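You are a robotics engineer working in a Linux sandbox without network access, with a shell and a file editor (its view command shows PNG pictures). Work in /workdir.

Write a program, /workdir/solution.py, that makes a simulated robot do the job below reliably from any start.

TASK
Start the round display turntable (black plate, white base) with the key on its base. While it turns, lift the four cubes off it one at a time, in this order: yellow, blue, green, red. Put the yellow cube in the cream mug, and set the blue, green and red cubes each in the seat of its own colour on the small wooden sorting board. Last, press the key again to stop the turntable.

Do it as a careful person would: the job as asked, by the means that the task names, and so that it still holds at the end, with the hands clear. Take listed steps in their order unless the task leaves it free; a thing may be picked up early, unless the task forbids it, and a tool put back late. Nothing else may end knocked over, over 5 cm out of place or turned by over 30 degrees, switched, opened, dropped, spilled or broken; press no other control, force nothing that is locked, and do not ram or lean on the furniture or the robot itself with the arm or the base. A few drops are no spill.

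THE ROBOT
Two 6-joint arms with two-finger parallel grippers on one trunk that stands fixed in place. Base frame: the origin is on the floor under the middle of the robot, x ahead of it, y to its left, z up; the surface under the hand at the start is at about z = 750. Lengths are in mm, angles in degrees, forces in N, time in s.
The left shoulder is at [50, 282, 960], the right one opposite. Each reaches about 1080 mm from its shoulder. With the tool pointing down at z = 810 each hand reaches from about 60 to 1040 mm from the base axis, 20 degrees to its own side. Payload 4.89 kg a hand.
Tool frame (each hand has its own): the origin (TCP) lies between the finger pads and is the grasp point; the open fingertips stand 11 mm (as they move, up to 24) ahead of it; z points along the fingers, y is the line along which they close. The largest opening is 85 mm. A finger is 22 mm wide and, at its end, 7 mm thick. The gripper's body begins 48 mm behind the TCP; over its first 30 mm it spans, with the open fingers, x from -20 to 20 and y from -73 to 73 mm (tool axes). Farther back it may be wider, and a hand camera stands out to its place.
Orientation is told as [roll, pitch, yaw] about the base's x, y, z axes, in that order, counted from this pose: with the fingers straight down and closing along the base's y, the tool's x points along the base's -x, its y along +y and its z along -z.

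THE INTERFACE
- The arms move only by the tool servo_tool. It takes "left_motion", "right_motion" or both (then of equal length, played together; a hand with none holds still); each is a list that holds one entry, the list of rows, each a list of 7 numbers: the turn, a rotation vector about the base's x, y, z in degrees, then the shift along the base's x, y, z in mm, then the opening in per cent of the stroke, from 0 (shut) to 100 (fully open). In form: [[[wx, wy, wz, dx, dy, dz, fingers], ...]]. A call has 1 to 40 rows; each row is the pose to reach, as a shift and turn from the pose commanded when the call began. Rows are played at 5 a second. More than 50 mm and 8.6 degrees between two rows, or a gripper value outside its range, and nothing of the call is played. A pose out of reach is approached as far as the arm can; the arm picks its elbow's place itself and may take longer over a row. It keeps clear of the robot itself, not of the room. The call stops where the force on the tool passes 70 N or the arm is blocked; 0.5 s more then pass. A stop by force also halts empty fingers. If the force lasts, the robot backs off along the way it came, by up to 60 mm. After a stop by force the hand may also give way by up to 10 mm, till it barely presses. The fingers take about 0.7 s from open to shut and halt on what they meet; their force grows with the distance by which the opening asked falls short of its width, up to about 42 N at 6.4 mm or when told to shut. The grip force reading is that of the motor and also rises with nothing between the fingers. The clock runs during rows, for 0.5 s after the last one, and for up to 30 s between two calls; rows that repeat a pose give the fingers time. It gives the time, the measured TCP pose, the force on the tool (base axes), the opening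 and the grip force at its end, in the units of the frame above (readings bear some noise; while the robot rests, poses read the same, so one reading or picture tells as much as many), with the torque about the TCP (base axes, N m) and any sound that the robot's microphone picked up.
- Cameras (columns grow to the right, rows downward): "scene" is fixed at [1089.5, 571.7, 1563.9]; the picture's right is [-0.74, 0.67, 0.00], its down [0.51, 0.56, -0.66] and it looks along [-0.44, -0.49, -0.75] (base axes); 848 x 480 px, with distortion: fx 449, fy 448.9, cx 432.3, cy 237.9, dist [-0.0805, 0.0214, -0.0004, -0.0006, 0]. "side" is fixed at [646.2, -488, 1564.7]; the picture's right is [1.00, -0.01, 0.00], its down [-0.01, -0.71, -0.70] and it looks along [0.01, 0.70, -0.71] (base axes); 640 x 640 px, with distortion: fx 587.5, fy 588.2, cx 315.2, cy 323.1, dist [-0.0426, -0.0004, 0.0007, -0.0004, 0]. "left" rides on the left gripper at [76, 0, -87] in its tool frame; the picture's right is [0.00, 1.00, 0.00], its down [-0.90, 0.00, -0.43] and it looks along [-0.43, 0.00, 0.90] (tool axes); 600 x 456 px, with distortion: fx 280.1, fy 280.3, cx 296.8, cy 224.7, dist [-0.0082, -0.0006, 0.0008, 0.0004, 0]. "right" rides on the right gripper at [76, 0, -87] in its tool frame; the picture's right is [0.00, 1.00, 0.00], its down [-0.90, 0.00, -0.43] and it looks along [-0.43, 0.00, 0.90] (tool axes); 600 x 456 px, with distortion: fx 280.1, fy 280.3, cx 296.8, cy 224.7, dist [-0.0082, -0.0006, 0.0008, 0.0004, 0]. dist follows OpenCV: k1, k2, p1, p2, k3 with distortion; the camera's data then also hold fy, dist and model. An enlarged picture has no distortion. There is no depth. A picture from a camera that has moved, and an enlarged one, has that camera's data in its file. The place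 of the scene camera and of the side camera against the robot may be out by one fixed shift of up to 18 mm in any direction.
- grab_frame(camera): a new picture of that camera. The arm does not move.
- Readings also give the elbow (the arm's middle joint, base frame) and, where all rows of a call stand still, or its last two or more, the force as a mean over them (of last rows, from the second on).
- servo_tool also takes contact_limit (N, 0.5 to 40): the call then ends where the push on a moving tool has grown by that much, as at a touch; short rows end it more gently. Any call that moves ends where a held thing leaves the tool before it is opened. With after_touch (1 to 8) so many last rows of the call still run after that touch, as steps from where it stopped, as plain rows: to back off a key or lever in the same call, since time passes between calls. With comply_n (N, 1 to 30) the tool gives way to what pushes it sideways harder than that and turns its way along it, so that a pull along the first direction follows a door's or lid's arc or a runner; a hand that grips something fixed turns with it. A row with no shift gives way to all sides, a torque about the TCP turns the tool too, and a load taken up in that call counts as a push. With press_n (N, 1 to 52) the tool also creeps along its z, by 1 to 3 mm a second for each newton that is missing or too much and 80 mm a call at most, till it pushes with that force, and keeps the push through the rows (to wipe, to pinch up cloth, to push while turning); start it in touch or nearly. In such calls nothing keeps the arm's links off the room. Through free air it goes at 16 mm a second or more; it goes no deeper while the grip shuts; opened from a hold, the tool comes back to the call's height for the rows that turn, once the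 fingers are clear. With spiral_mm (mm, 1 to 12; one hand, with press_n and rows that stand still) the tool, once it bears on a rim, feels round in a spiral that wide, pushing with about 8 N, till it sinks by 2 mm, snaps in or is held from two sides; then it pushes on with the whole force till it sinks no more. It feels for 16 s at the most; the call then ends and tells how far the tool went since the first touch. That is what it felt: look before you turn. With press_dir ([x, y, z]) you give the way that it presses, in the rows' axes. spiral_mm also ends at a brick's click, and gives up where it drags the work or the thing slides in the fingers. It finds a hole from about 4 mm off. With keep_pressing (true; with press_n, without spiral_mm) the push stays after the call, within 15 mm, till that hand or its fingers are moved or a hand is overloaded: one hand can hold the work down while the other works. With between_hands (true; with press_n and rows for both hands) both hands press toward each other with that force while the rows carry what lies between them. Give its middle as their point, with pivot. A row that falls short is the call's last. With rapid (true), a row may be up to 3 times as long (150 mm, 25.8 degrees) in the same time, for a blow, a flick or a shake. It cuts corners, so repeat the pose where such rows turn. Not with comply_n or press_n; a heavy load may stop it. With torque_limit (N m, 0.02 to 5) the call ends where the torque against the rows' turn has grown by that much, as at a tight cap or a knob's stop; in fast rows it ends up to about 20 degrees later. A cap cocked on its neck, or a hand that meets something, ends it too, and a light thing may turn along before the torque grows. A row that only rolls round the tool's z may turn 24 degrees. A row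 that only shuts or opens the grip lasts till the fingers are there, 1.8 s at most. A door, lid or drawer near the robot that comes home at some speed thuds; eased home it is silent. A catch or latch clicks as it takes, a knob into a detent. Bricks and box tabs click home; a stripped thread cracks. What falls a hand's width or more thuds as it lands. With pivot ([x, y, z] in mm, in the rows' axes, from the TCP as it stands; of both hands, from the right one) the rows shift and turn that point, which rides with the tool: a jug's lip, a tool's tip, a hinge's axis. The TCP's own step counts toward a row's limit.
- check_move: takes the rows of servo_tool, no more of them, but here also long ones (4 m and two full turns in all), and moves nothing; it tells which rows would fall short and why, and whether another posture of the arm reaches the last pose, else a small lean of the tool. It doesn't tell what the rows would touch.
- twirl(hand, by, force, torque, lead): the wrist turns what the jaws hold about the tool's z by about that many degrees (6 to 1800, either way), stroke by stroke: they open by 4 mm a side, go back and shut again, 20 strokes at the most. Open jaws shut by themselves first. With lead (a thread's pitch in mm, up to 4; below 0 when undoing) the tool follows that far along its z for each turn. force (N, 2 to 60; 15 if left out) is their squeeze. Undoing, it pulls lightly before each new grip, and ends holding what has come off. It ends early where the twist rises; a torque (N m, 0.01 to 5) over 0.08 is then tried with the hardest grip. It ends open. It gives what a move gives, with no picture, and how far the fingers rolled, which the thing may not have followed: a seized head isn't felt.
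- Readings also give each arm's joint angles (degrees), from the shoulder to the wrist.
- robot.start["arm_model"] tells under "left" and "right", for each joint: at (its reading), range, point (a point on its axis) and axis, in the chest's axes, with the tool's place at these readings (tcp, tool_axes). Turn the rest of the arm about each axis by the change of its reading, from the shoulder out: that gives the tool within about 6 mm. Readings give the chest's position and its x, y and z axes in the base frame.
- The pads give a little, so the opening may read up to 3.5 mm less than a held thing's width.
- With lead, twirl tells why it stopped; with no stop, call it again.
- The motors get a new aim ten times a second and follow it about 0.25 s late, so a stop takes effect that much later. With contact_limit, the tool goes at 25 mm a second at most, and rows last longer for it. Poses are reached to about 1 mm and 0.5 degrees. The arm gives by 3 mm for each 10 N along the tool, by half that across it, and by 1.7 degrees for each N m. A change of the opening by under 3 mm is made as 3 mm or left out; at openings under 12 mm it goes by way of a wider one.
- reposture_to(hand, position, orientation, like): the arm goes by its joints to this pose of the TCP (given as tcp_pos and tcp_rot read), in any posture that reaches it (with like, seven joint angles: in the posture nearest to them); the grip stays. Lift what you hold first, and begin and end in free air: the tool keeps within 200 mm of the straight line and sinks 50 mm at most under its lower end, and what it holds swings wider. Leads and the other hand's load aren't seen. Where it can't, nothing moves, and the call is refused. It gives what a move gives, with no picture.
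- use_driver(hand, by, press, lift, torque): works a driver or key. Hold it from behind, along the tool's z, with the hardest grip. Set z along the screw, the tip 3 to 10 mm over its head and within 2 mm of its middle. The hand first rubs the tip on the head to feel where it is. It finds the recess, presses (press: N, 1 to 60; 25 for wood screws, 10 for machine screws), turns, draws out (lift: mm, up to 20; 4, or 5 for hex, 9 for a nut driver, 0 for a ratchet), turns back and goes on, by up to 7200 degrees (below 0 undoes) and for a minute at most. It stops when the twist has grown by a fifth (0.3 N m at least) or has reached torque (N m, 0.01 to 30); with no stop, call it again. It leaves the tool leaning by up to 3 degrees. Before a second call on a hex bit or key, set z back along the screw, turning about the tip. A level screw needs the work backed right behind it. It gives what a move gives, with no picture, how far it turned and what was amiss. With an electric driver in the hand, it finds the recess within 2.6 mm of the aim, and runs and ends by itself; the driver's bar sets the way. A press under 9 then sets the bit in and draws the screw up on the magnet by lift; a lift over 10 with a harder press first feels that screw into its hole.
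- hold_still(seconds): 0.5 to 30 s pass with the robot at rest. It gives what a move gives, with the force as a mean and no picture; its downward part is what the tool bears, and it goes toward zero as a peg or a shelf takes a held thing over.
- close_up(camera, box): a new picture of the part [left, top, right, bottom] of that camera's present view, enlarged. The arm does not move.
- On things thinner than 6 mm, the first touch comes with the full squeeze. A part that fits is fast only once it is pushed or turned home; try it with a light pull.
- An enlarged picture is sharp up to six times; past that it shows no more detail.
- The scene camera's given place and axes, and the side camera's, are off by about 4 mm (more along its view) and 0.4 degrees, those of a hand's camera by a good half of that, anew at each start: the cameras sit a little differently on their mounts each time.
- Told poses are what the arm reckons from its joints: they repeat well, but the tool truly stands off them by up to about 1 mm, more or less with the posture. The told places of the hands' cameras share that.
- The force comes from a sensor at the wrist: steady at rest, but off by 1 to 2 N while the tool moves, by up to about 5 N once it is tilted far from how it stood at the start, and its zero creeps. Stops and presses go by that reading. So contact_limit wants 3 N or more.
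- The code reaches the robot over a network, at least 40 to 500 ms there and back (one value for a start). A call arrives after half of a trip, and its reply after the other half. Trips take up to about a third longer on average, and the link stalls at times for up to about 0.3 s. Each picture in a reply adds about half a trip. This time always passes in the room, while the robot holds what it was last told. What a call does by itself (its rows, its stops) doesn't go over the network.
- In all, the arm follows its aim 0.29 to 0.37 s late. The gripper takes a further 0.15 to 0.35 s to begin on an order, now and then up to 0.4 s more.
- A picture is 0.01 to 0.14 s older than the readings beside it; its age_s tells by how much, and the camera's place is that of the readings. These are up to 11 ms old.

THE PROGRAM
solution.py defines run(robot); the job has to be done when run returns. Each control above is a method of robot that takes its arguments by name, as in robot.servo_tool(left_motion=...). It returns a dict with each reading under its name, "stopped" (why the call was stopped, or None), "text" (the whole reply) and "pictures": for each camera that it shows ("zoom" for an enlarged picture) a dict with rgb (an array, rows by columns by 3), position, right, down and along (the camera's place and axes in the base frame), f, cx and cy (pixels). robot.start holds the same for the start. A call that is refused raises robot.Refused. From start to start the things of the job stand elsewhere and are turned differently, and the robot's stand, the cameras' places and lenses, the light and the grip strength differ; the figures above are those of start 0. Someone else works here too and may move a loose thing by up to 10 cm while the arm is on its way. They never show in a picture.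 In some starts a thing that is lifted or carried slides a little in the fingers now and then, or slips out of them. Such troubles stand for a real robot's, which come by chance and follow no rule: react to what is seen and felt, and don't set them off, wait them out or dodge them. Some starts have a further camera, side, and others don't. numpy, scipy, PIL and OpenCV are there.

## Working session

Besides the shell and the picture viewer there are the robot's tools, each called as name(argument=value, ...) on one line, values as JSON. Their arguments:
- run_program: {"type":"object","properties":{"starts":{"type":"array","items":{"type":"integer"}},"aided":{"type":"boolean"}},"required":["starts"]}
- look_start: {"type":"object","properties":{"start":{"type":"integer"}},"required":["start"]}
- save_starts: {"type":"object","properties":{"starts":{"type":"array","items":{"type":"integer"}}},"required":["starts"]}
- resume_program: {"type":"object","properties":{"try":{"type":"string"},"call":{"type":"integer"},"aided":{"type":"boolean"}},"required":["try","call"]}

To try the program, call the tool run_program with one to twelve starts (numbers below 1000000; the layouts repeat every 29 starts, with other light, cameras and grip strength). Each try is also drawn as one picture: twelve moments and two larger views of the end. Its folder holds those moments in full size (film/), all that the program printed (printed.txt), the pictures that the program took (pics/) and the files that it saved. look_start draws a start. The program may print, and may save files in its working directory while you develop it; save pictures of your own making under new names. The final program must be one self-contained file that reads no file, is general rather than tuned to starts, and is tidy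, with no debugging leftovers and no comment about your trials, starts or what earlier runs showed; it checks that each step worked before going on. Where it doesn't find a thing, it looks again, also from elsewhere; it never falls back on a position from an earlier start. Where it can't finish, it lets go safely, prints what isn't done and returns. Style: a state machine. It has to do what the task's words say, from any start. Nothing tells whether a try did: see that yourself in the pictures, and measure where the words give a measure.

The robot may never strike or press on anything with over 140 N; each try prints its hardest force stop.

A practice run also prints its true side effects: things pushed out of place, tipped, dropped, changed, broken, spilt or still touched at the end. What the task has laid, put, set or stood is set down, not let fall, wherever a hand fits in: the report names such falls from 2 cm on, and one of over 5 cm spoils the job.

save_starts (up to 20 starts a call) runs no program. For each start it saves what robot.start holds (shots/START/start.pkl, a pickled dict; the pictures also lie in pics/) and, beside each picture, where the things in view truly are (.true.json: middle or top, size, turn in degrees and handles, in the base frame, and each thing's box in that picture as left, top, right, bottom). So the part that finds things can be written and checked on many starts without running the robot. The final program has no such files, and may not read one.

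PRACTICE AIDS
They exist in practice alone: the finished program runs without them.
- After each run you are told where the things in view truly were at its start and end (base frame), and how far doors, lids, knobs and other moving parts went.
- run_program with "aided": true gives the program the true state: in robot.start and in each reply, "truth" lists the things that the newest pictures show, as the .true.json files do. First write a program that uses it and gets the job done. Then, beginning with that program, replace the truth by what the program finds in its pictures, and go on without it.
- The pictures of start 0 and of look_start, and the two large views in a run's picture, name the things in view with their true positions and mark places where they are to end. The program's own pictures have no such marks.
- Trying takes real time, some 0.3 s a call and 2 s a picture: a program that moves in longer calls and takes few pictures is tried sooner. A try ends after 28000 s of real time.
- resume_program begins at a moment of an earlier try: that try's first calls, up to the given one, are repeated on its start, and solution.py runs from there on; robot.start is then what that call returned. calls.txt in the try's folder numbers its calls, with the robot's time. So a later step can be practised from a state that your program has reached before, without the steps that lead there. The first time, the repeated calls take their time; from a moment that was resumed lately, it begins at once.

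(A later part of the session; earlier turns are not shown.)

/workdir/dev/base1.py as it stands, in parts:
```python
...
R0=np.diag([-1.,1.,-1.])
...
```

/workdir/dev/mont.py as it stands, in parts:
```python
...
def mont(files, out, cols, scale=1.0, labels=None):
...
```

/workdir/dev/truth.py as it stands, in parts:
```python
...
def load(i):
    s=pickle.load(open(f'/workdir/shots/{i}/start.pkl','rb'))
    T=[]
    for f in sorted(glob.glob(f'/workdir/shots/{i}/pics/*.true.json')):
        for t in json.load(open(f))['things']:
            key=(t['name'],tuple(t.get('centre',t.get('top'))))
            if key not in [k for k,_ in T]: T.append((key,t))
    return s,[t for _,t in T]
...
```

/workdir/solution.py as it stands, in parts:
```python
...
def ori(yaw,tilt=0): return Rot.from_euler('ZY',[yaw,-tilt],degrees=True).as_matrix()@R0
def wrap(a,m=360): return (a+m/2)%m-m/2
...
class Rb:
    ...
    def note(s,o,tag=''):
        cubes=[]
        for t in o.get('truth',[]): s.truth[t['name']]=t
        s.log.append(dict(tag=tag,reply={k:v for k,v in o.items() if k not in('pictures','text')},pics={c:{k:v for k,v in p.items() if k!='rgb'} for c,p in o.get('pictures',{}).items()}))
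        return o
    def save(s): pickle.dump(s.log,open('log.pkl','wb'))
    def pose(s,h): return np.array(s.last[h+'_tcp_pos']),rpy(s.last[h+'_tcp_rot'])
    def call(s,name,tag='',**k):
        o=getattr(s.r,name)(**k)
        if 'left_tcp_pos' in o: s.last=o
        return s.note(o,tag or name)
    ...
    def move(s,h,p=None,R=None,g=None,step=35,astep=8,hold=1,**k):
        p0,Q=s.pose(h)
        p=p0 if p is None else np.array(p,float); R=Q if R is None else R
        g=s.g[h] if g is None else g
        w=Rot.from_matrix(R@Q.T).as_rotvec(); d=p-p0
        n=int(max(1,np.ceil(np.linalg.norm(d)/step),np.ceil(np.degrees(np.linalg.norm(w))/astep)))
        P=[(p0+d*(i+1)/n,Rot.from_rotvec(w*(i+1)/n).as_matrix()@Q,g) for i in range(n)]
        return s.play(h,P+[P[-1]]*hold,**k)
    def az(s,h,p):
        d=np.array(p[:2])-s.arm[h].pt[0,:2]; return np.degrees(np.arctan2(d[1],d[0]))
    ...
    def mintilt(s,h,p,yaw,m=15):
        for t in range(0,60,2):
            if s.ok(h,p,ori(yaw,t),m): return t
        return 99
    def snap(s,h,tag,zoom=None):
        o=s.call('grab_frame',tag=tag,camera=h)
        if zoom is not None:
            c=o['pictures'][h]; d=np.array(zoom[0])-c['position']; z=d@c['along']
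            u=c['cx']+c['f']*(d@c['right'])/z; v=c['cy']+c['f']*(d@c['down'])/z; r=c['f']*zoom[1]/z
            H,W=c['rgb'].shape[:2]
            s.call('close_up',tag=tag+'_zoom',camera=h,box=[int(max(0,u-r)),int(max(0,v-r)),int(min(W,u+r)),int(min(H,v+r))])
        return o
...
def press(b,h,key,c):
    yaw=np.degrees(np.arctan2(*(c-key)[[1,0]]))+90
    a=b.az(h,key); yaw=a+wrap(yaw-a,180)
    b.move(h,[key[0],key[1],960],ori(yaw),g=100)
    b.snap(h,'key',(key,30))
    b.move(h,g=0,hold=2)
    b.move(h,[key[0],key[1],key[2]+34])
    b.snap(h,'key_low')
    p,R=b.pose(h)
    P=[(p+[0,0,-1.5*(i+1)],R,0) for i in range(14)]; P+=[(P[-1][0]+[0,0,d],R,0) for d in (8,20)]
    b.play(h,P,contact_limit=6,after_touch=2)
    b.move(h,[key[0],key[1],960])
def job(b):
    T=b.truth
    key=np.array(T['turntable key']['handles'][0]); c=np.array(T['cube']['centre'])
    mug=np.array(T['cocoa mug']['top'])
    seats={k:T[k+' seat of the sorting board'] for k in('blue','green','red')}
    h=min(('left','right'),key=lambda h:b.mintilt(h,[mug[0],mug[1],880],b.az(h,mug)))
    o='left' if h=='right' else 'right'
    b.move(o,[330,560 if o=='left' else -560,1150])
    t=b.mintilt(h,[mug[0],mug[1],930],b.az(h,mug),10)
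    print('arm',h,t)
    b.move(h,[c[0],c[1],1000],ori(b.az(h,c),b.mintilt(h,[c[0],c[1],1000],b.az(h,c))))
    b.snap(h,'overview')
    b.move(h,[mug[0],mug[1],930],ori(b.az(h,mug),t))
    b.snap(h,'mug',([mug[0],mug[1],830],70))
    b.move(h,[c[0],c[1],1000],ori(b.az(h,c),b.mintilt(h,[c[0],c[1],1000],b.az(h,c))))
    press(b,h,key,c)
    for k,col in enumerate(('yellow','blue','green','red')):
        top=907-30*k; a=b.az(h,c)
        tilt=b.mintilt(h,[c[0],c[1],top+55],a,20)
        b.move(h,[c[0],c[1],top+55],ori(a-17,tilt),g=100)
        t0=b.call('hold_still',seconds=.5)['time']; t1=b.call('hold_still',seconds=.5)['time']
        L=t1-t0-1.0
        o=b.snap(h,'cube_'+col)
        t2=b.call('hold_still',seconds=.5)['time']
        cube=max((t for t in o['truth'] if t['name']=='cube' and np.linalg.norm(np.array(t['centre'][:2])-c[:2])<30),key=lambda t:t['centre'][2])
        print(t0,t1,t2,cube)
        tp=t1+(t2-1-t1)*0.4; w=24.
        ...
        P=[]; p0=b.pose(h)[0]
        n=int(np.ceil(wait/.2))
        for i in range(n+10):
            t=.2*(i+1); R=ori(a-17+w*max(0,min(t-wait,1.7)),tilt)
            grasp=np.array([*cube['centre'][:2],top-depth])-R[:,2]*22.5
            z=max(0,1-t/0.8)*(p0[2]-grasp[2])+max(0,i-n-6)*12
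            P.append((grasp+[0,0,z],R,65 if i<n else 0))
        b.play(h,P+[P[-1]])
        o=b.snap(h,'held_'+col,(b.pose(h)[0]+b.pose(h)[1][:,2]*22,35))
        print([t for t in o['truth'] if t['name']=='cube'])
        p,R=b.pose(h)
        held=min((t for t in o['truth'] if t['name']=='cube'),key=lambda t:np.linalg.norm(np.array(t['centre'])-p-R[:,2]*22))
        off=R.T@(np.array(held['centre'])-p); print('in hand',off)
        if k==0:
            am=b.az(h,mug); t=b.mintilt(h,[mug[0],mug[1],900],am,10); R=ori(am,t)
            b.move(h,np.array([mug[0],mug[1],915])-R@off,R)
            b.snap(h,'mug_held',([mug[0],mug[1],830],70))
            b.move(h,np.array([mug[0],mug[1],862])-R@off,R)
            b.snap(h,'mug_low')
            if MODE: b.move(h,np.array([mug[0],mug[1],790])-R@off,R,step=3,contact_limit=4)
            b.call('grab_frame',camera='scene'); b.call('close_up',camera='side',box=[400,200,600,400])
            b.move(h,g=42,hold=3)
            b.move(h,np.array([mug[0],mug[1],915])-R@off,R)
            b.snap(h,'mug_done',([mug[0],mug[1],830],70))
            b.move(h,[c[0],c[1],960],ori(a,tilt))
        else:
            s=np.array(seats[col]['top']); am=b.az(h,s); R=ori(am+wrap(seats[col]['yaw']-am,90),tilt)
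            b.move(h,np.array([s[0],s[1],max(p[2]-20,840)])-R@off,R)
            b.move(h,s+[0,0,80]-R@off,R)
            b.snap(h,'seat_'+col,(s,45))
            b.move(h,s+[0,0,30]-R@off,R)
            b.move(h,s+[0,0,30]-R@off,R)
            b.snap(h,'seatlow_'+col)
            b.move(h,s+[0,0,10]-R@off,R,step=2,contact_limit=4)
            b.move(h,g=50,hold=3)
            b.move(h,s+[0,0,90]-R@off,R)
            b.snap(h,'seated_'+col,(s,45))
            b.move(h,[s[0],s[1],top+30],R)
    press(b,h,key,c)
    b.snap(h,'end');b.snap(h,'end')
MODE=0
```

```bash
cd /workdir/runs/004_start0; cut -c1-260 printed.txt | head -64; ls pics/*.png | wc -l; cd ../../dev; cat > runs.py <<'E'
import pickle,glob,cv2,numpy as np,os
def load_run(d):
    """list of (tag, camera name, picture dict, last readings, truth)"""
    log=pickle.load(open(d+'/log.pkl','rb')); files=sorted(glob.glob(d+'/pics/*.png'))
    out=[];last=None;used=set()
    for e in log:
        if 'left_tcp_pos' in e['reply']: last=e['reply']
        for c,p in e['pics'].items():
            f=next(f for f in files if f not in used and f.endswith('_'+c+'.png')); used.add(f)
            out.append(dict(tag=e['tag'],cam=c,pic=p,file=f,last=last,truth=e['reply'].get('truth')))
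    return out
def rgb(e):
    e['pic']['rgb']=cv2.imread(e['file'])[:,:,::-1].copy(); return e['pic']
E
python3 - <<'E'
from runs import *; from mont import mont; from kin import *
L=load_run('../runs/004_start0')
for e in L:
    if e['cam']=='left':
        s=e['last'];p=e['pic'];R=Rot.from_euler('xyz',s['left_tcp_rot'],degrees=True).as_matrix()@R0
        print(e['tag'],np.round(R.T@(p['position']-s['left_tcp_pos']),1),np.round(R.T@p['along'],3),np.round(R.T@p['right'],3))
S=[e for e in L if e['tag'].startswith(('mug','held_y','close_up','key_low','overview'))]
mont([e['file'] for e in S],'a.png',4,0.8,[e['tag'] for e in S])
S=[e for e in L if e['tag'].endswith(('green','green_zoom','red','red_zoom'))]
mont([e['file'] for e in S],'b.png',4,0.8,[e['tag'] for e in S])
E
```

```text
move right 16 [ 330. -560. 1150.] -> [329.7, -560.1, 1150.1] [0.1, 0.0, 0.0] t 4.7 F [0.3, 0.7, 0.2] gap 85.3 0.0 stop None []
arm left 12
move left 12 [ 835.  128. 1000.] -> [834.6, 128.1, 1000.0] [0.0, 0.2, -20.6] t 8.3 F [0.2, 0.1, 0.6] gap 85.3 0.2 stop None []
move left 7 [992. 248. 930.] -> [992.2, 247.8, 929.9] [0.1, -12.3, -10.4] t 10.8 F [-0.4, 0.0, -0.2] gap 85.3 0.1 stop None []
move left 7 [ 835.  128. 1000.] -> [835.1, 128.0, 1000.6] [-0.1, 0.1, -20.7] t 13.7 F [0.6, 0.4, 0.4] gap 85.3 0.1 stop None []
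move left 10 [767. 196. 960.] -> [767.5, 196.3, 959.8] [-0.1, 0.0, 44.8] t 16.6 F [0.7, -0.3, 0.1] gap 85.3 0.1 stop None []
move left 3 [767.5 196.3 959.8] -> [767.4, 196.2, 959.8] [-0.1, 0.0, 44.7] t 19.6 F [0.7, -0.3, 0.3] gap 0.0 33.7 stop None []
move left 6 [767. 196. 808.] -> [766.4, 196.1, 807.6] [-0.1, 0.0, 44.7] t 21.6 F [0.1, 0.0, 0.4] gap 0.0 33.7 stop None []
move left 16 [766.4 196.1 806.6] -> [766.6, 196.1, 815.6] [-0.1, 0.0, 44.7] t 26.0 F [0.1, 0.0, 0.0] gap 0.0 33.8 stop None ['a touch in row 12; it went on from row 15', 'heard: click']
move left 6 [767. 196. 960.] -> [767.1, 196.0, 960.3] [-0.1, 0.0, 44.7] t 28.0 F [0.4, -0.4, -0.5] gap 0.0 33.6 stop None []
move left 12 [835. 128. 962.] -> [834.6, 128.2, 961.8] [0.1, 0.2, -37.4] t 31.3 F [-0.1, 0.1, 0.5] gap 84.8 0.0 stop None []
32.5 33.7 35.2 {'name': 'cube', 'centre': [835.0, 128.0, 892.0], 'size': [30.0, 30.0, 30.0], 'yaw': 101.0, 'tilt': 0, 'foot_top_z': [877.0, 907.0]}
move left 30 [835.  128.  952.5] -> [835.4, 127.5, 952.6] [0.0, -0.3, 3.2] t 42.0 F [0.4, 0.1, -0.4] gap 30.0 42.2 stop None []
[{'name': 'cube', 'centre': [834.0, 127.0, 928.0], 'size': [30.0, 30.0, 30.0], 'yaw': -86.0, 'tilt': 1, 'foot_top_z': [913.0, 943.0]}, {'name': 'cube', 'centre': [835.0, 128.0, 862.0], 'size': [30.0, 30.0, 30.0], 'yaw': -59.0, 'tilt': 0, 'foot_top_z': [847.0, 
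in hand [ 1.55451299 -0.42107028 24.59219773]
move left 7 [989.4 248.9 939.5] -> [987.3, 249.6, 938.9] [-0.1, -10.0, -10.3] t 45.1 F [-0.2, 0.1, 0.4] gap 30.0 41.8 stop None []
move left 3 [989.4 248.9 886.5] -> [991.3, 248.0, 887.2] [0.3, -9.8, -10.9] t 47.2 F [-0.1, 0.1, 0.6] gap 30.0 42.0 stop None []
move left 4 [991.3 248.  887.2] -> [991.3, 248.0, 887.1] [0.3, -9.8, -10.9] t 49.9 F [0.1, -0.1, 0.7] gap 35.7 0.1 stop None ['heard: thud']
move left 3 [989.4 248.9 939.5] -> [987.9, 249.3, 939.3] [0.0, -10.2, -10.3] t 51.5 F [-0.1, 0.1, -0.3] gap 35.7 0.0 stop None []
move left 7 [835. 128. 960.] -> [836.2, 127.4, 960.3] [-0.2, 0.0, -20.5] t 54.4 F [0.6, 0.4, 0.1] gap 35.7 0.1 stop None []
move left 4 [835. 128. 932.] -> [835.5, 128.5, 932.2] [0.0, 0.1, -37.6] t 56.0 F [0.4, -0.1, 0.6] gap 85.3 0.0 stop None []
57.2 58.4 59.9 {'name': 'cube', 'centre': [835.0, 128.0, 862.0], 'size': [30.0, 30.0, 30.0], 'yaw': -26.0, 'tilt': 0, 'foot_top_z': [847.0, 877.0]}
move left 19 [835.  128.  919.5] -> [834.5, 127.5, 919.4] [0.0, 0.2, 2.9] t 64.6 F [0.2, 0.2, -0.3] gap 30.0 41.1 stop None []
[{'name': 'cube', 'centre': [995.0, 253.0, 772.0], 'size': [30.0, 30.0, 30.0], 'yaw': -74.0, 'tilt': 0, 'foot_top_z': [757.0, 787.0]}, {'name': 'cube', 'centre': [834.0, 127.0, 899.0], 'size': [30.0, 30.0, 30.0], 'yaw': 93.0, 'tilt': 0, 'foot_top_z': [884.0, 9
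in hand [ 0.45344366 -0.47406321 20.40170711]
move left 10 [612.7 -52.  919.8] -> [613.1, -51.5, 919.3] [0.1, -0.3, -44.9] t 68.0 F [0.2, 0.4, 0.2] gap 30.0 41.1 stop None []
move left 3 [612.7 -52.  856.4] -> [612.4, -51.8, 856.7] [0.1, 0.1, -44.9] t 69.5 F [0.0, 0.4, 0.7] gap 30.0 41.1 stop None []
move left 3 [612.7 -52.  806.4] -> [612.8, -52.2, 806.6] [0.1, 0.1, -44.9] t 71.6 F [0.2, 0.4, 0.8] gap 30.0 41.0 stop None []
move left 2 [612.7 -52.  806.4] -> [612.8, -52.2, 806.5] [-0.2, 0.1, -45.2] t 72.9 F [0.5, 0.0, 1.2] gap 30.0 41.4 stop None []
move left 12 [612.7 -52.  786.4] -> [612.4, -51.8, 791.7] [-0.2, 0.1, -45.3] t 76.0 F [0.0, 0.0, 1.5] gap 30.0 41.0 stop stopped in row 10 (left hand): the force on the tool changed by as much as was asked; the commanded pose now lies on the row's line, as far
move left 4 [612.4 -51.8 791.7] -> [612.4, -51.8, 791.8] [-0.2, 0.1, -45.2] t 78.0 F [0.3, 0.0, 1.0] gap 42.8 0.1 stop None []
move left 4 [612.7 -52.  866.4] -> [612.9, -52.1, 866.7] [0.2, -0.4, -44.7] t 80.0 F [-0.1, 0.0, 0.0] gap 42.8 0.1 stop None []
move left 3 [612. -52. 907.] -> [612.5, -51.7, 906.5] [-0.1, -0.1, -45.2] t 82.0 F [0.0, 0.1, -0.3] gap 42.8 0.1 stop None []
move left 10 [835. 128. 902.] -> [834.2, 128.2, 902.3] [-0.2, 0.4, -37.8] t 84.8 F [0.2, 0.5, 0.3] gap 84.8 0.2 stop None []
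86.0 87.2 88.7 {'name': 'cube', 'centre': [835.0, 128.0, 832.0], 'size': [30.0, 30.0, 30.0], 'yaw': -56.0, 'tilt': 0, 'foot_top_z': [817.0, 847.0]}
move left 25 [835.  128.  889.5] -> [835.6, 127.9, 888.9] [0.2, -0.1, 3.6] t 94.5 F [0.3, 0.2, -0.3] gap 30.0 41.9 stop None []
[{'name': 'cube', 'centre': [995.0, 253.0, 772.0], 'size': [30.0, 30.0, 30.0], 'yaw': -74.0, 'tilt': 0, 'foot_top_z': [757.0, 787.0]}, {'name': 'cube', 'centre': [612.0, -52.0, 771.0], 'size': [30.0, 30.0, 30.0], 'yaw': 45.0, 'tilt': 0, 'foot_top_z': [756.0, 7
in hand [ 0.62901345  0.06452525 20.89928656]
move left 8 [651.4 -13.5 889.8] -> [651.1, -13.6, 890.4] [-0.4, 0.1, -45.2] t 97.6 F [0.9, 0.4, 0.2] gap 30.0 41.9 stop None []
move left 2 [651.4 -13.5 856.9] -> [650.8, -13.6, 856.5] [0.5, -0.3, -45.2] t 98.9 F [0.3, 0.1, 0.3] gap 30.0 41.9 stop None []
move left 3 [651.4 -13.5 806.9] -> [652.0, -13.0, 806.9] [0.0, 0.1, -44.7] t 100.9 F [0.4, 0.2, 0.7] gap 30.0 41.6 stop None []
move left 2 [651.4 -13.5 806.9] -> [651.4, -14.1, 806.7] [0.0, 0.1, -45.2] t 102.2 F [0.4, 0.2, 0.3] gap 30.0 41.8 stop None []
move left 11 [651.4 -13.5 786.9] -> [652.0, -13.4, 791.7] [0.0, 0.1, -45.2] t 105.3 F [0.3, -0.3, 1.7] gap 30.0 42.3 stop stopped in row 11 (left hand): the force on the tool changed by as much as was asked; the commanded pose now lies on the row's line, as fa
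move left 4 [652.  -13.4 791.7] -> [652.0, -13.4, 791.7] [0.0, 0.1, -45.2] t 107.3 F [0.4, -0.2, 0.7] gap 42.8 0.0 stop None []
move left 4 [651.4 -13.5 866.9] -> [651.3, -13.5, 867.1] [0.0, 0.1, -45.2] t 109.0 F [0.0, 0.1, 0.2] gap 42.8 0.1 stop None []
move left 2 [651. -13. 877.] -> [650.7, -12.9, 876.6] [0.0, -0.4, -44.7] t 110.8 F [0.4, -0.2, 0.2] gap 42.8 0.0 stop None []
move left 8 [835. 128. 872.] -> [835.1, 127.6, 871.8] [0.1, 0.4, -38.0] t 113.2 F [0.0, -0.1, 0.3] gap 85.3 0.0 stop None []
114.4 115.6 117.1 {'name': 'cube', 'centre': [835.0, 128.0, 802.0], 'size': [30.0, 30.0, 30.0], 'yaw': -94.0, 'tilt': 0, 'foot_top_z': [787.0, 817.0]}
move left 33 [835.  128.  859.5] -> [835.0, 128.5, 860.0] [-0.1, 0.0, 3.3] t 124.5 F [0.6, 0.3, -0.3] gap 30.0 41.6 stop None []
[{'name': 'cube', 'centre': [995.0, 253.0, 772.0], 'size': [30.0, 30.0, 30.0], 'yaw': -74.0, 'tilt': 0, 'foot_top_z': [757.0, 787.0]}, {'name': 'cube', 'centre': [612.0, -52.0, 771.0], 'size': [30.0, 30.0, 30.0], 'yaw': 45.0, 'tilt': 0, 'foot_top_z': [756.0, 7
in hand [ 0.02878201 -0.46251825 21.00083923]
move left 8 [690.3  26.3 861. ] -> [690.4, 25.9, 860.7] [-0.1, -0.1, -44.8] t 127.5 F [0.4, 0.0, 0.4] gap 30.0 41.7 stop None []
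move left 2 [690.3  26.3 857. ] -> [689.8, 26.8, 857.6] [-0.1, -0.1, -44.8] t 128.8 F [0.4, 0.0, 0.4] gap 30.0 41.6 stop None []
move left 3 [690.3  26.3 807. ] -> [690.7, 25.8, 806.2] [0.3, 0.1, -45.3] t 130.8 F [-0.1, 0.0, 0.8] gap 30.0 41.7 stop None []
move left 2 [690.3  26.3 807. ] -> [690.3, 26.6, 807.7] [-0.2, 0.1, -44.8] t 132.1 F [0.4, -0.2, 0.1] gap 30.0 41.0 stop None []
move left 12 [690.3  26.3 787. ] -> [690.4, 26.3, 792.1] [0.0, 0.0, -45.0] t 135.3 F [-0.1, 0.0, 1.9] gap 30.0 41.7 stop stopped in row 11 (left hand): the force on the tool changed by as much as was asked; the commanded pose now lies on the row's line, as far
move left 4 [690.4  26.3 792.1] -> [690.5, 26.3, 792.1] [0.0, 0.0, -45.0] t 137.4 F [0.0, 0.1, 0.8] gap 42.8 0.0 stop None []
move left 4 [690.3  26.3 867. ] -> [690.4, 26.4, 867.1] [0.0, 0.0, -45.0] t 139.0 F [0.0, -0.2, -0.2] gap 42.8 0.1 stop None []
move left 2 [690.  26. 847.] -> [689.8, 25.8, 847.3] [0.0, 0.0, -45.0] t 140.8 F [0.1, -0.2, 0.6] gap 42.8 0.0 stop None []
move left 13 [767. 196. 960.] -> [767.1, 196.2, 959.8] [-0.2, 0.0, 44.9] t 144.3 F [-0.2, -0.2, 0.3] gap 85.3 0.0 stop None []
move left 3 [767.1 196.2 959.8] -> [767.1, 196.1, 959.8] [-0.2, 0.0, 44.9] t 147.5 F [0.0, -0.4, 0.2] gap 0.0 33.9 stop None []
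move left 6 [767. 196. 808.] -> [766.4, 195.8, 807.9] [-0.2, 0.0, 44.8] t 149.6 F [0.3, 0.1, 1.2] gap 0.0 34.0 stop None []
move left 16 [766.4 195.8 806.9] -> [766.5, 195.8, 815.8] [-0.2, 0.0, 44.8] t 154.1 F [0.2, -0.1, 0.1] gap 0.0 33.2 stop None ['a touch in row 12; it went on from row 15', 'heard: click']
move left 6 [767. 196. 960.] -> [767.5, 195.9, 959.9] [0.1, -0.1, 44.8] t 156.1 F [0.0, -0.2, 0.1] gap 0.0 34.1 stop None []
49
start [ 74.9  -0.4 -87.2] [-0.43   0.001  0.903] [-0.001  1.    -0.001]
overview [ 74.5  -0.2 -87.1] [-0.43  -0.001  0.903] [-0.001  1.     0.   ]
mug [ 75.3  -0.2 -86.8] [-0.43   0.001  0.903] [-0.     1.    -0.001]
key [ 75.5  -0.7 -87.2] [-0.431 -0.     0.902] [-0.001  1.    -0.   ]
key_low [ 75.7  -0.6 -87.2] [-0.431  0.     0.902] [ 0.  1. -0.]
cube_yellow [ 74.8  -0.  -87. ] [-0.431  0.     0.903] [0.001 1.    0.   ]
held_yellow [ 74.9  -0.5 -87. ] [-0.431  0.001  0.903] [-0.     1.    -0.001]
mug_held [ 75.2  -0.7 -87.2] [-0.431  0.     0.902] [-0.     1.    -0.001]
mug_low [ 74.5  -0.5 -87. ] [-0.431  0.     0.902] [ 0.  1. -0.]
mug_done [ 74.9  -0.4 -86.9] [-0.43   0.     0.903] [-0.001  1.    -0.   ]
cube_blue [ 74.5   0.2 -87. ] [-0.43   0.001  0.903] [-0.     1.    -0.001]
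held_blue [ 75.   -0.6 -87. ] [-0.432  0.001  0.902] [ 0.001  1.    -0.001]
seat_blue [ 74.7  -0.  -87.1] [-0.43   0.001  0.903] [ 0.     1.    -0.001]
seatlow_blue [ 74.8   0.3 -86.9] [-0.431  0.     0.903] [-0.001  1.    -0.   ]
seated_blue [ 74.9   0.1 -87. ] [-0.43   0.001  0.903] [-0.001  1.    -0.002]
cube_green [ 75.    0.1 -87.1] [-0.43   0.     0.903] [-0.  1. -0.]
held_green [ 75.1  -0.6 -87. ] [-0.431 -0.     0.903] [-0.001  1.    -0.   ]
seat_green [ 74.8   0.4 -87.1] [-0.431  0.001  0.902] [ 0.001  1.    -0.001]
seatlow_green [ 75.    0.4 -87.6] [-0.431  0.     0.903] [0.001 1.    0.   ]
seated_green [ 75.    0.2 -86.8] [-0.431  0.     0.902] [0.001 1.    0.   ]
cube_red [ 74.8   0.2 -87.2] [-0.43   0.001  0.903] [ 0.001  1.    -0.001]
held_red [ 75.2  -0.4 -87.1] [-0.431 -0.     0.902] [-0.  1.  0.]
seat_red [ 74.7   0.2 -87. ] [-0.43   0.001  0.903] [ 0.     1.    -0.001]
seatlow_red [ 74.8  -0.  -86.8] [-0.43   0.001  0.903] [ 0.     1.    -0.001]
seated_red [ 75.1   0.1 -87. ] [-0.43   0.     0.903] [-0.  1. -0.]
key [ 75.8  -1.1 -86.9] [-0.43   0.     0.903] [-0.  1. -0.]
key_low [ 75.4  -1.  -87.2] [-0.43   0.     0.903] [ 0.001  1.    -0.   ]
end [ 75.5  -0.8 -87. ] [-0.431  0.001  0.902] [ 0.001  1.    -0.001]
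end [ 75.5  -0.8 -86.9] [-0.431  0.001  0.902] [ 0.001  1.    -0.001]
```

View /workdir/dev/a.png

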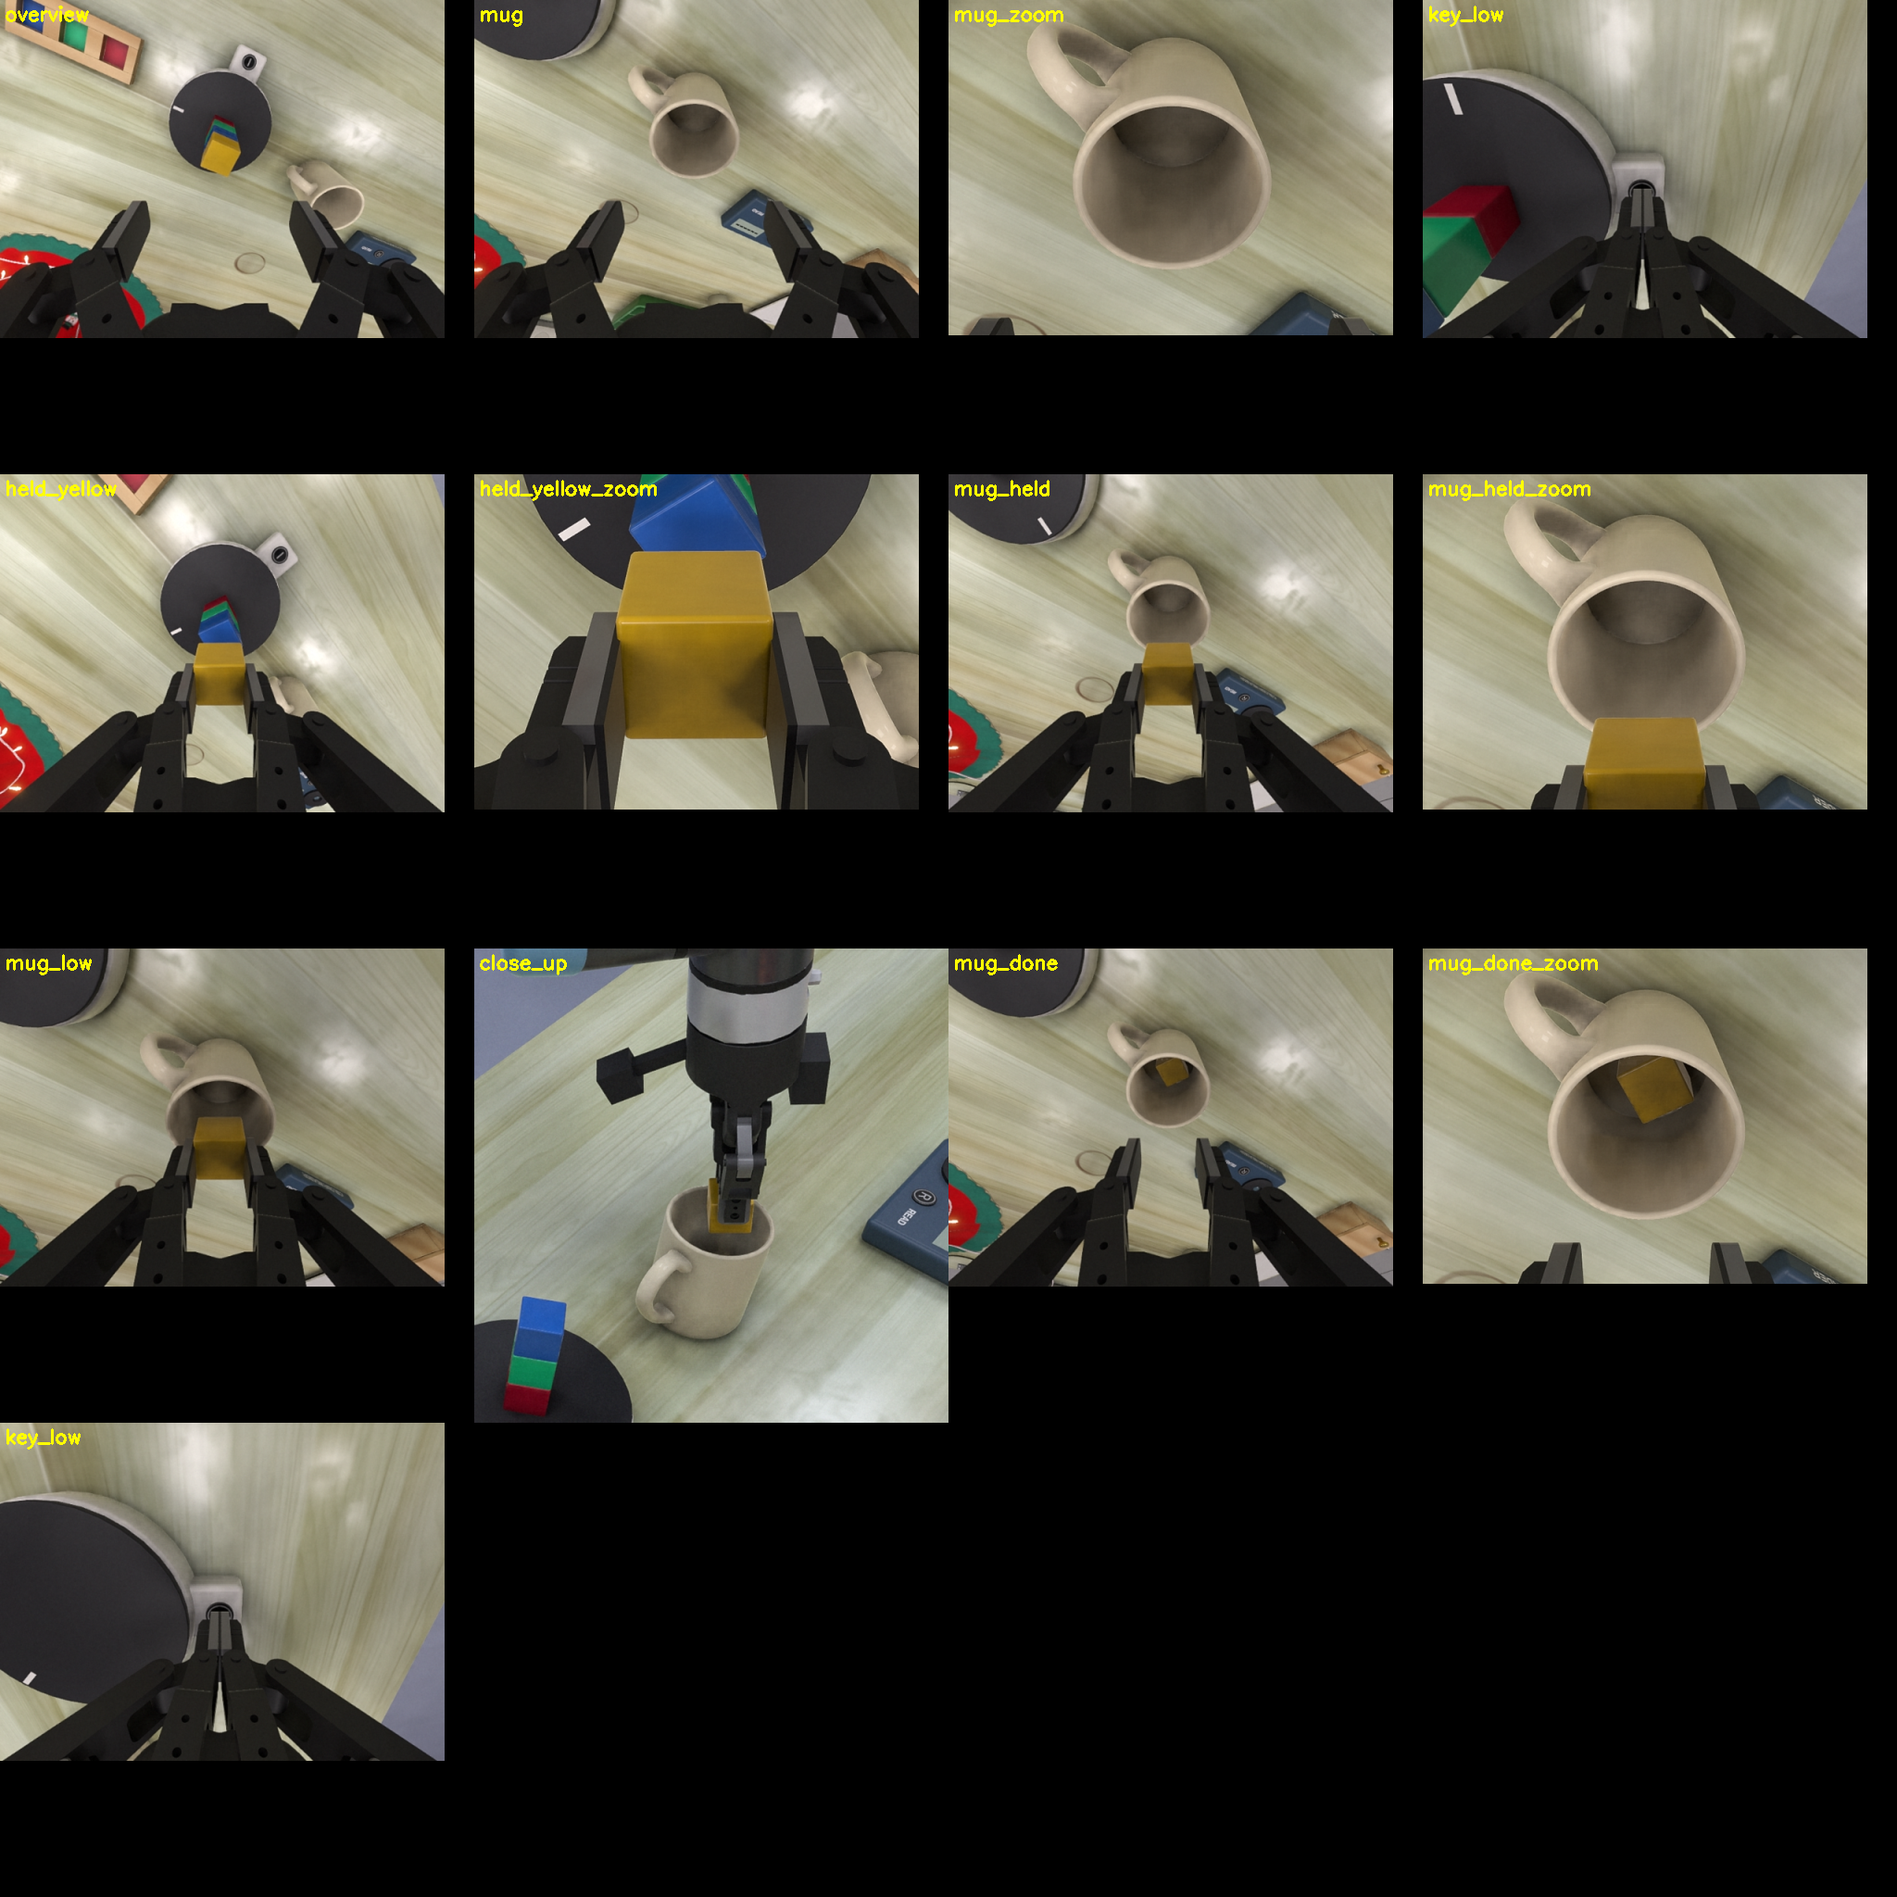

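View /workdir/dev/b.png

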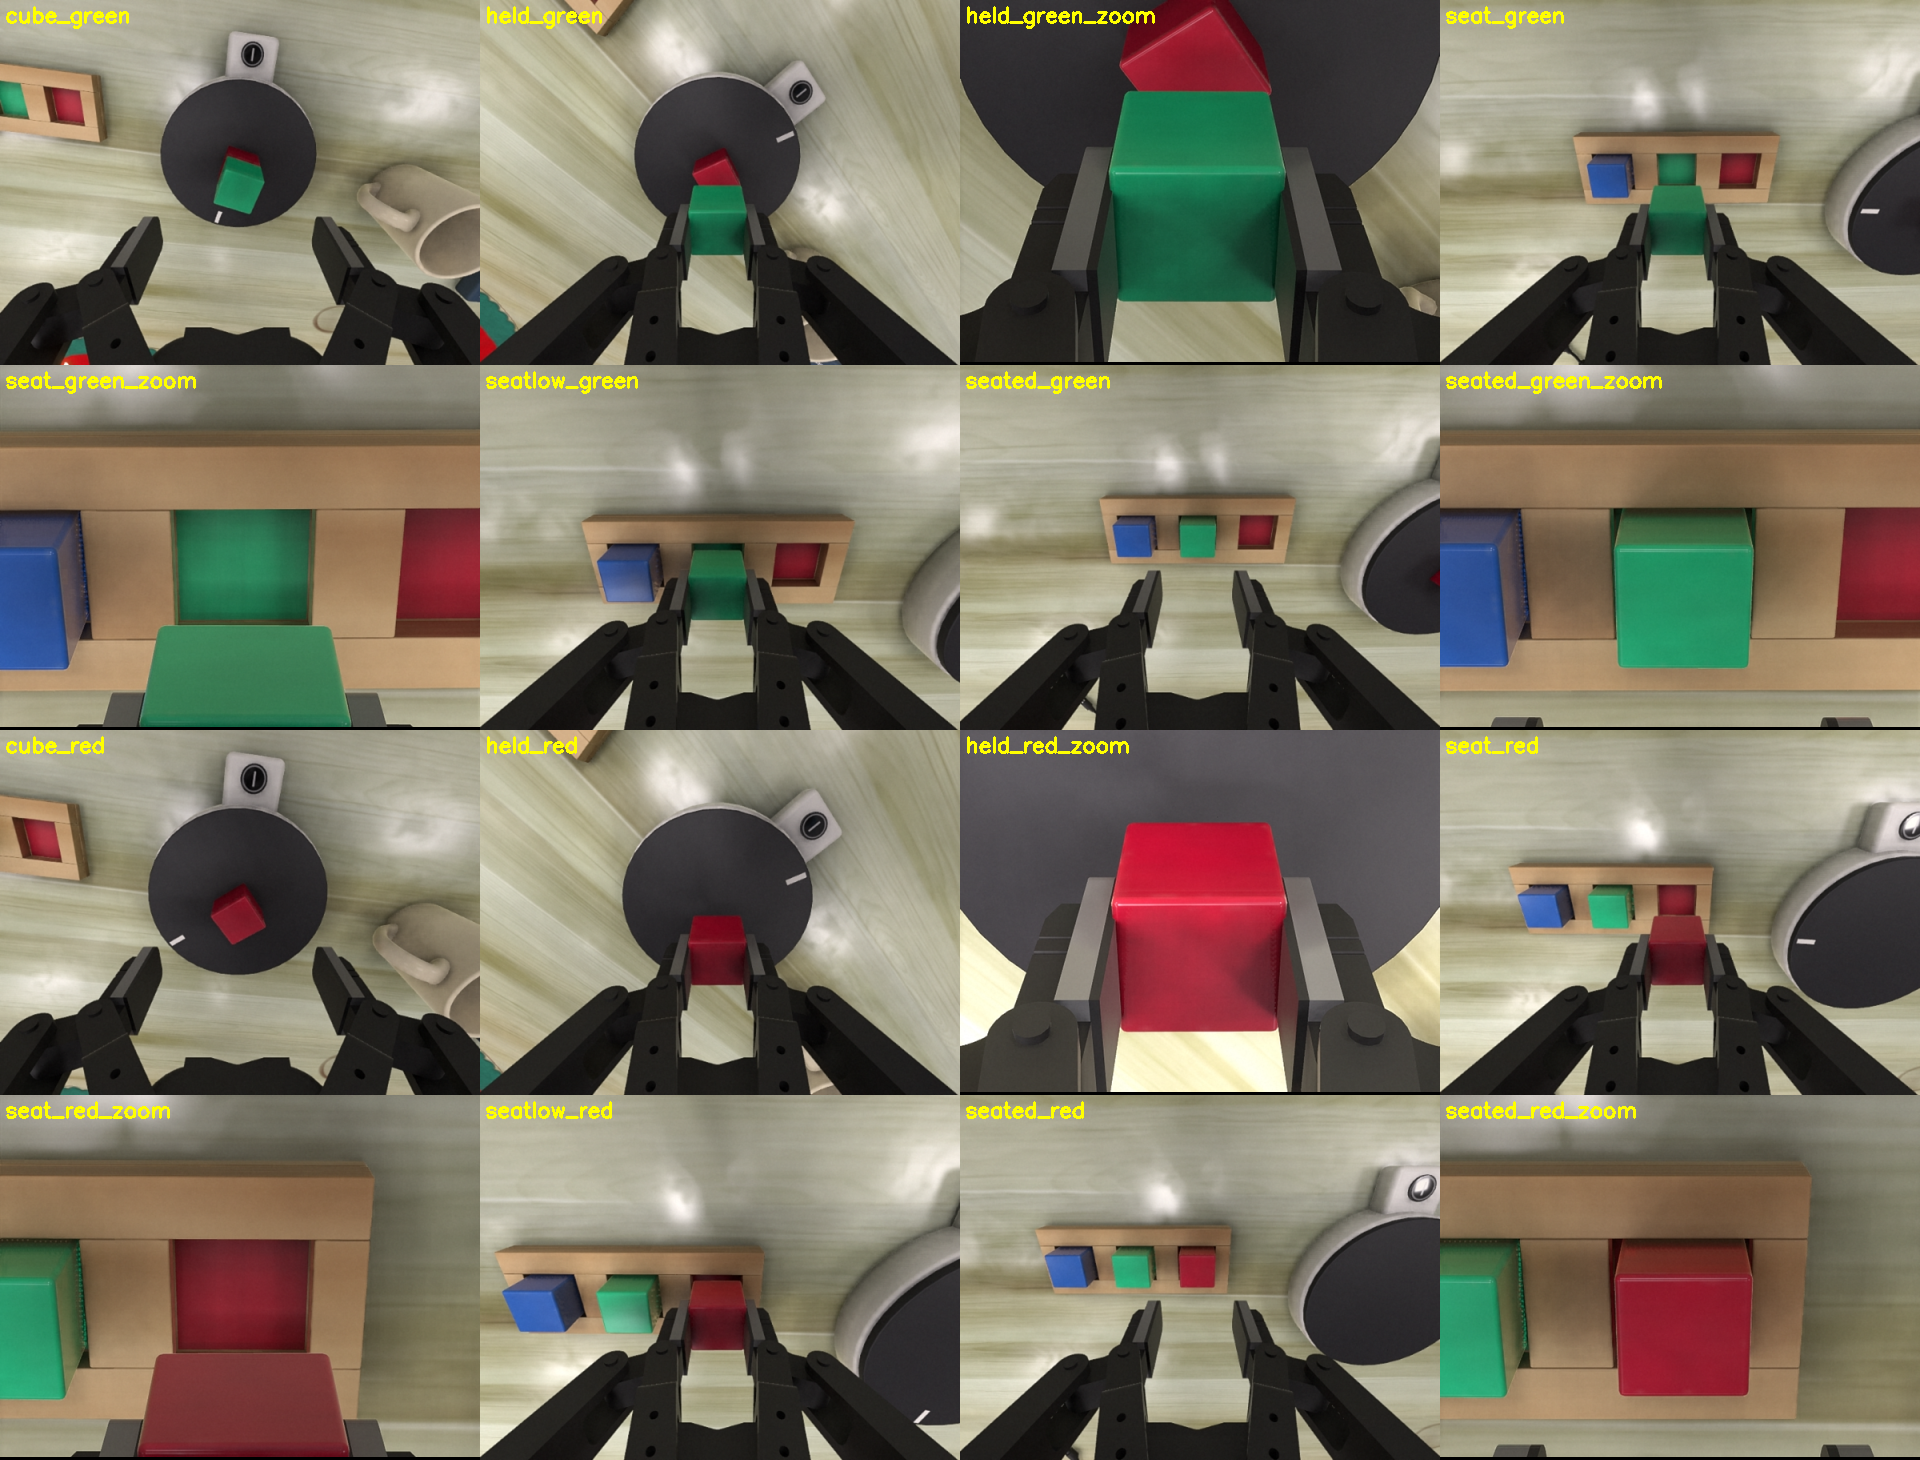

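```bash
cd /workdir; python3 - <<'E'
s=open('solution.py').read()
s=s.replace("""    T=b.truth
    key=""","""    T=b.truth
    if 'cocoa mug' not in T:
        cc=T['cube']['centre']
        b.move('left',[cc[0]+100,cc[1]+80,1050],ori(-20,15)); b.snap('left','search')
    def mugpos():
        if 'cocoa mug' in T and ('mug' not in T or T['_mug']=='cocoa mug'): return np.array(T['cocoa mug']['top'])
        m=T['mug']; a=np.radians(m['yaw']); return np.array([m['centre'][0]-19*np.cos(a),m['centre'][1]-19*np.sin(a),757])
    key=""")
s=s.replace("mug=np.array(T['cocoa mug']['top'])\n","mug=mugpos()\n")
s=s.replace("for t in o.get('truth',[]): s.truth[t['name']]=t","""for t in o.get('truth',[]):
            if 'mug' in t['name']: s.truth['_mug']=t['name']
            if t['name']=='cube' and 'cube' in s.truth and s.truth['cube']['centre'][2]>t['centre'][2]: continue
            s.truth[t['name']]=t""")
s=s.replace("""    b.snap(h,'overview')
""","""    b.snap(h,'overview')
""")
s=s.replace("""    yaw=np.degrees(np.arctan2(*(c-key)[[1,0]]))+90
    a=b.az(h,key); yaw=a+wrap(yaw-a,180)
    b.move(h,[key[0],key[1],960],ori(yaw),g=100)
    b.snap(h,'key',(key,30))
""","""    yaw=np.degrees(np.arctan2(*(c-key)[[1,0]]))+90
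    a=b.az(h,key); yaw=a+wrap(yaw-a,180)
    b.move(h,[key[0],key[1],960],ori(yaw),g=100)
    b.snap(h,'key')
    print('key now',b.truth['turntable key'])
""").replace("    b.snap(h,'key_low')\n","")
s=s.replace("""b.snap(h,'held_'+col,(b.pose(h)[0]+b.pose(h)[1][:,2]*22,35))
        print([t for t in o['truth'] if t['name']=='cube'])""","b.snap(h,'held_'+col)")
s=s.replace("""            b.snap(h,'mug_held',([mug[0],mug[1],830],70))
            b.move(h,np.array([mug[0],mug[1],862])-R@off,R)
            b.snap(h,'mug_low')
            if MODE: b.move(h,np.array([mug[0],mug[1],790])-R@off,R,step=3,contact_limit=4)
            b.call('grab_frame',camera='scene'); b.call('close_up',camera='side',box=[400,200,600,400])
""","""            b.snap(h,'mug_held'); print('mug',mug,mugpos()); mug=mugpos()
            mug=mug+np.array([np.cos(np.radians(am)),np.sin(np.radians(am)),0])*min(9,t*.5)
            am=b.az(h,mug); t=b.mintilt(h,[mug[0],mug[1],885],am,10); R=ori(am,t)
            b.move(h,np.array([mug[0],mug[1],875])-R@off,R)
            o=b.move(h,np.array([mug[0],mug[1],785])-R@off,R,step=3,contact_limit=3)
            print('MUG tilt',t,'cube centre at',b.pose(h)[0]+b.pose(h)[1]@off,'off',off)
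            b.snap(h,'mug_low')
            b.move(h,b.pose(h)[0]+[0,0,7])
""")
s=s.replace("b.snap(h,'mug_done',([mug[0],mug[1],830],70))","b.snap(h,'mug_done')").replace("b.snap(h,'mug',([mug[0],mug[1],830],70))","b.snap(h,'mug')")
s=s.replace("""b.move(h,s+[0,0,80]-R@off,R)
            b.snap(h,'seat_'+col,(s,45))
            b.move(h,s+[0,0,30]-R@off,R)
            b.move(h,s+[0,0,30]-R@off,R)
            b.snap(h,'seatlow_'+col)
""","""b.move(h,s+[0,0,95]-R@off,R)
            b.snap(h,'seat_'+col)
            sn=T[col+' seat of the sorting board']; print('seat',s,sn); s=np.array(sn['top']); R=ori(am+wrap(sn['yaw']-am,90),tilt)
            b.move(h,s+[0,0,30]-R@off,R)
""").replace("b.snap(h,'seated_'+col,(s,45))","b.snap(h,'seated_'+col)")
s=s.replace("""        top=907-30*k; a=b.az(h,c)
""","""        if k==1:
            h2=min(('left','right'),key=lambda h:np.linalg.norm(b.arm[h].pt[0,:2]-c[:2]))
            if h2!=h: b.move(h,[330,560 if h=='left' else -560,1150],ori(0)); h=h2; b.move(h,[c[0],c[1],960],ori(b.az(h,c),b.mintilt(h,[c[0],c[1],960],b.az(h,c))))
        top=907-30*k; a=b.az(h,c)
""")
s=s.replace("""    b.move(h,[c[0],c[1],1000],ori(b.az(h,c),b.mintilt(h,[c[0],c[1],1000],b.az(h,c))))
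    press(b,h,key,c)""","""    b.move(h,[c[0],c[1],1000],ori(b.az(h,c),b.mintilt(h,[c[0],c[1],1000],b.az(h,c))))
    press(b,h,key,c)""")
s=s.replace("""    b.snap(h,'end');b.snap(h,'end')
""","""    b.snap(h,'end')
    cam=b.r.start['pictures']['scene']
    if abs(cam['position'][0]-1182.3)<1:
        for g in (35.3,0):
            p=np.array([700,250,1050.]); d=cam['position']-p; d/=np.linalg.norm(d)
            b.move(h,p,ori(np.degrees(np.arctan2(d[1],d[0])),np.degrees(np.arcsin(d[2]))),g=g,hold=3)
            q=p-b.pose(h)[1][:,2]*40-cam['position']; u=cam['cx']+cam['f']*(q@cam['right'])/(q@cam['along']); v=cam['cy']+cam['f']*(q@cam['down'])/(q@cam['along'])
            b.call('close_up',tag='gripper',camera='scene',box=[int(u-70),int(v-55),int(u+70),int(v+55)])
""")
open('solution.py','w').write(s)
E
```

```text
(no output)
```

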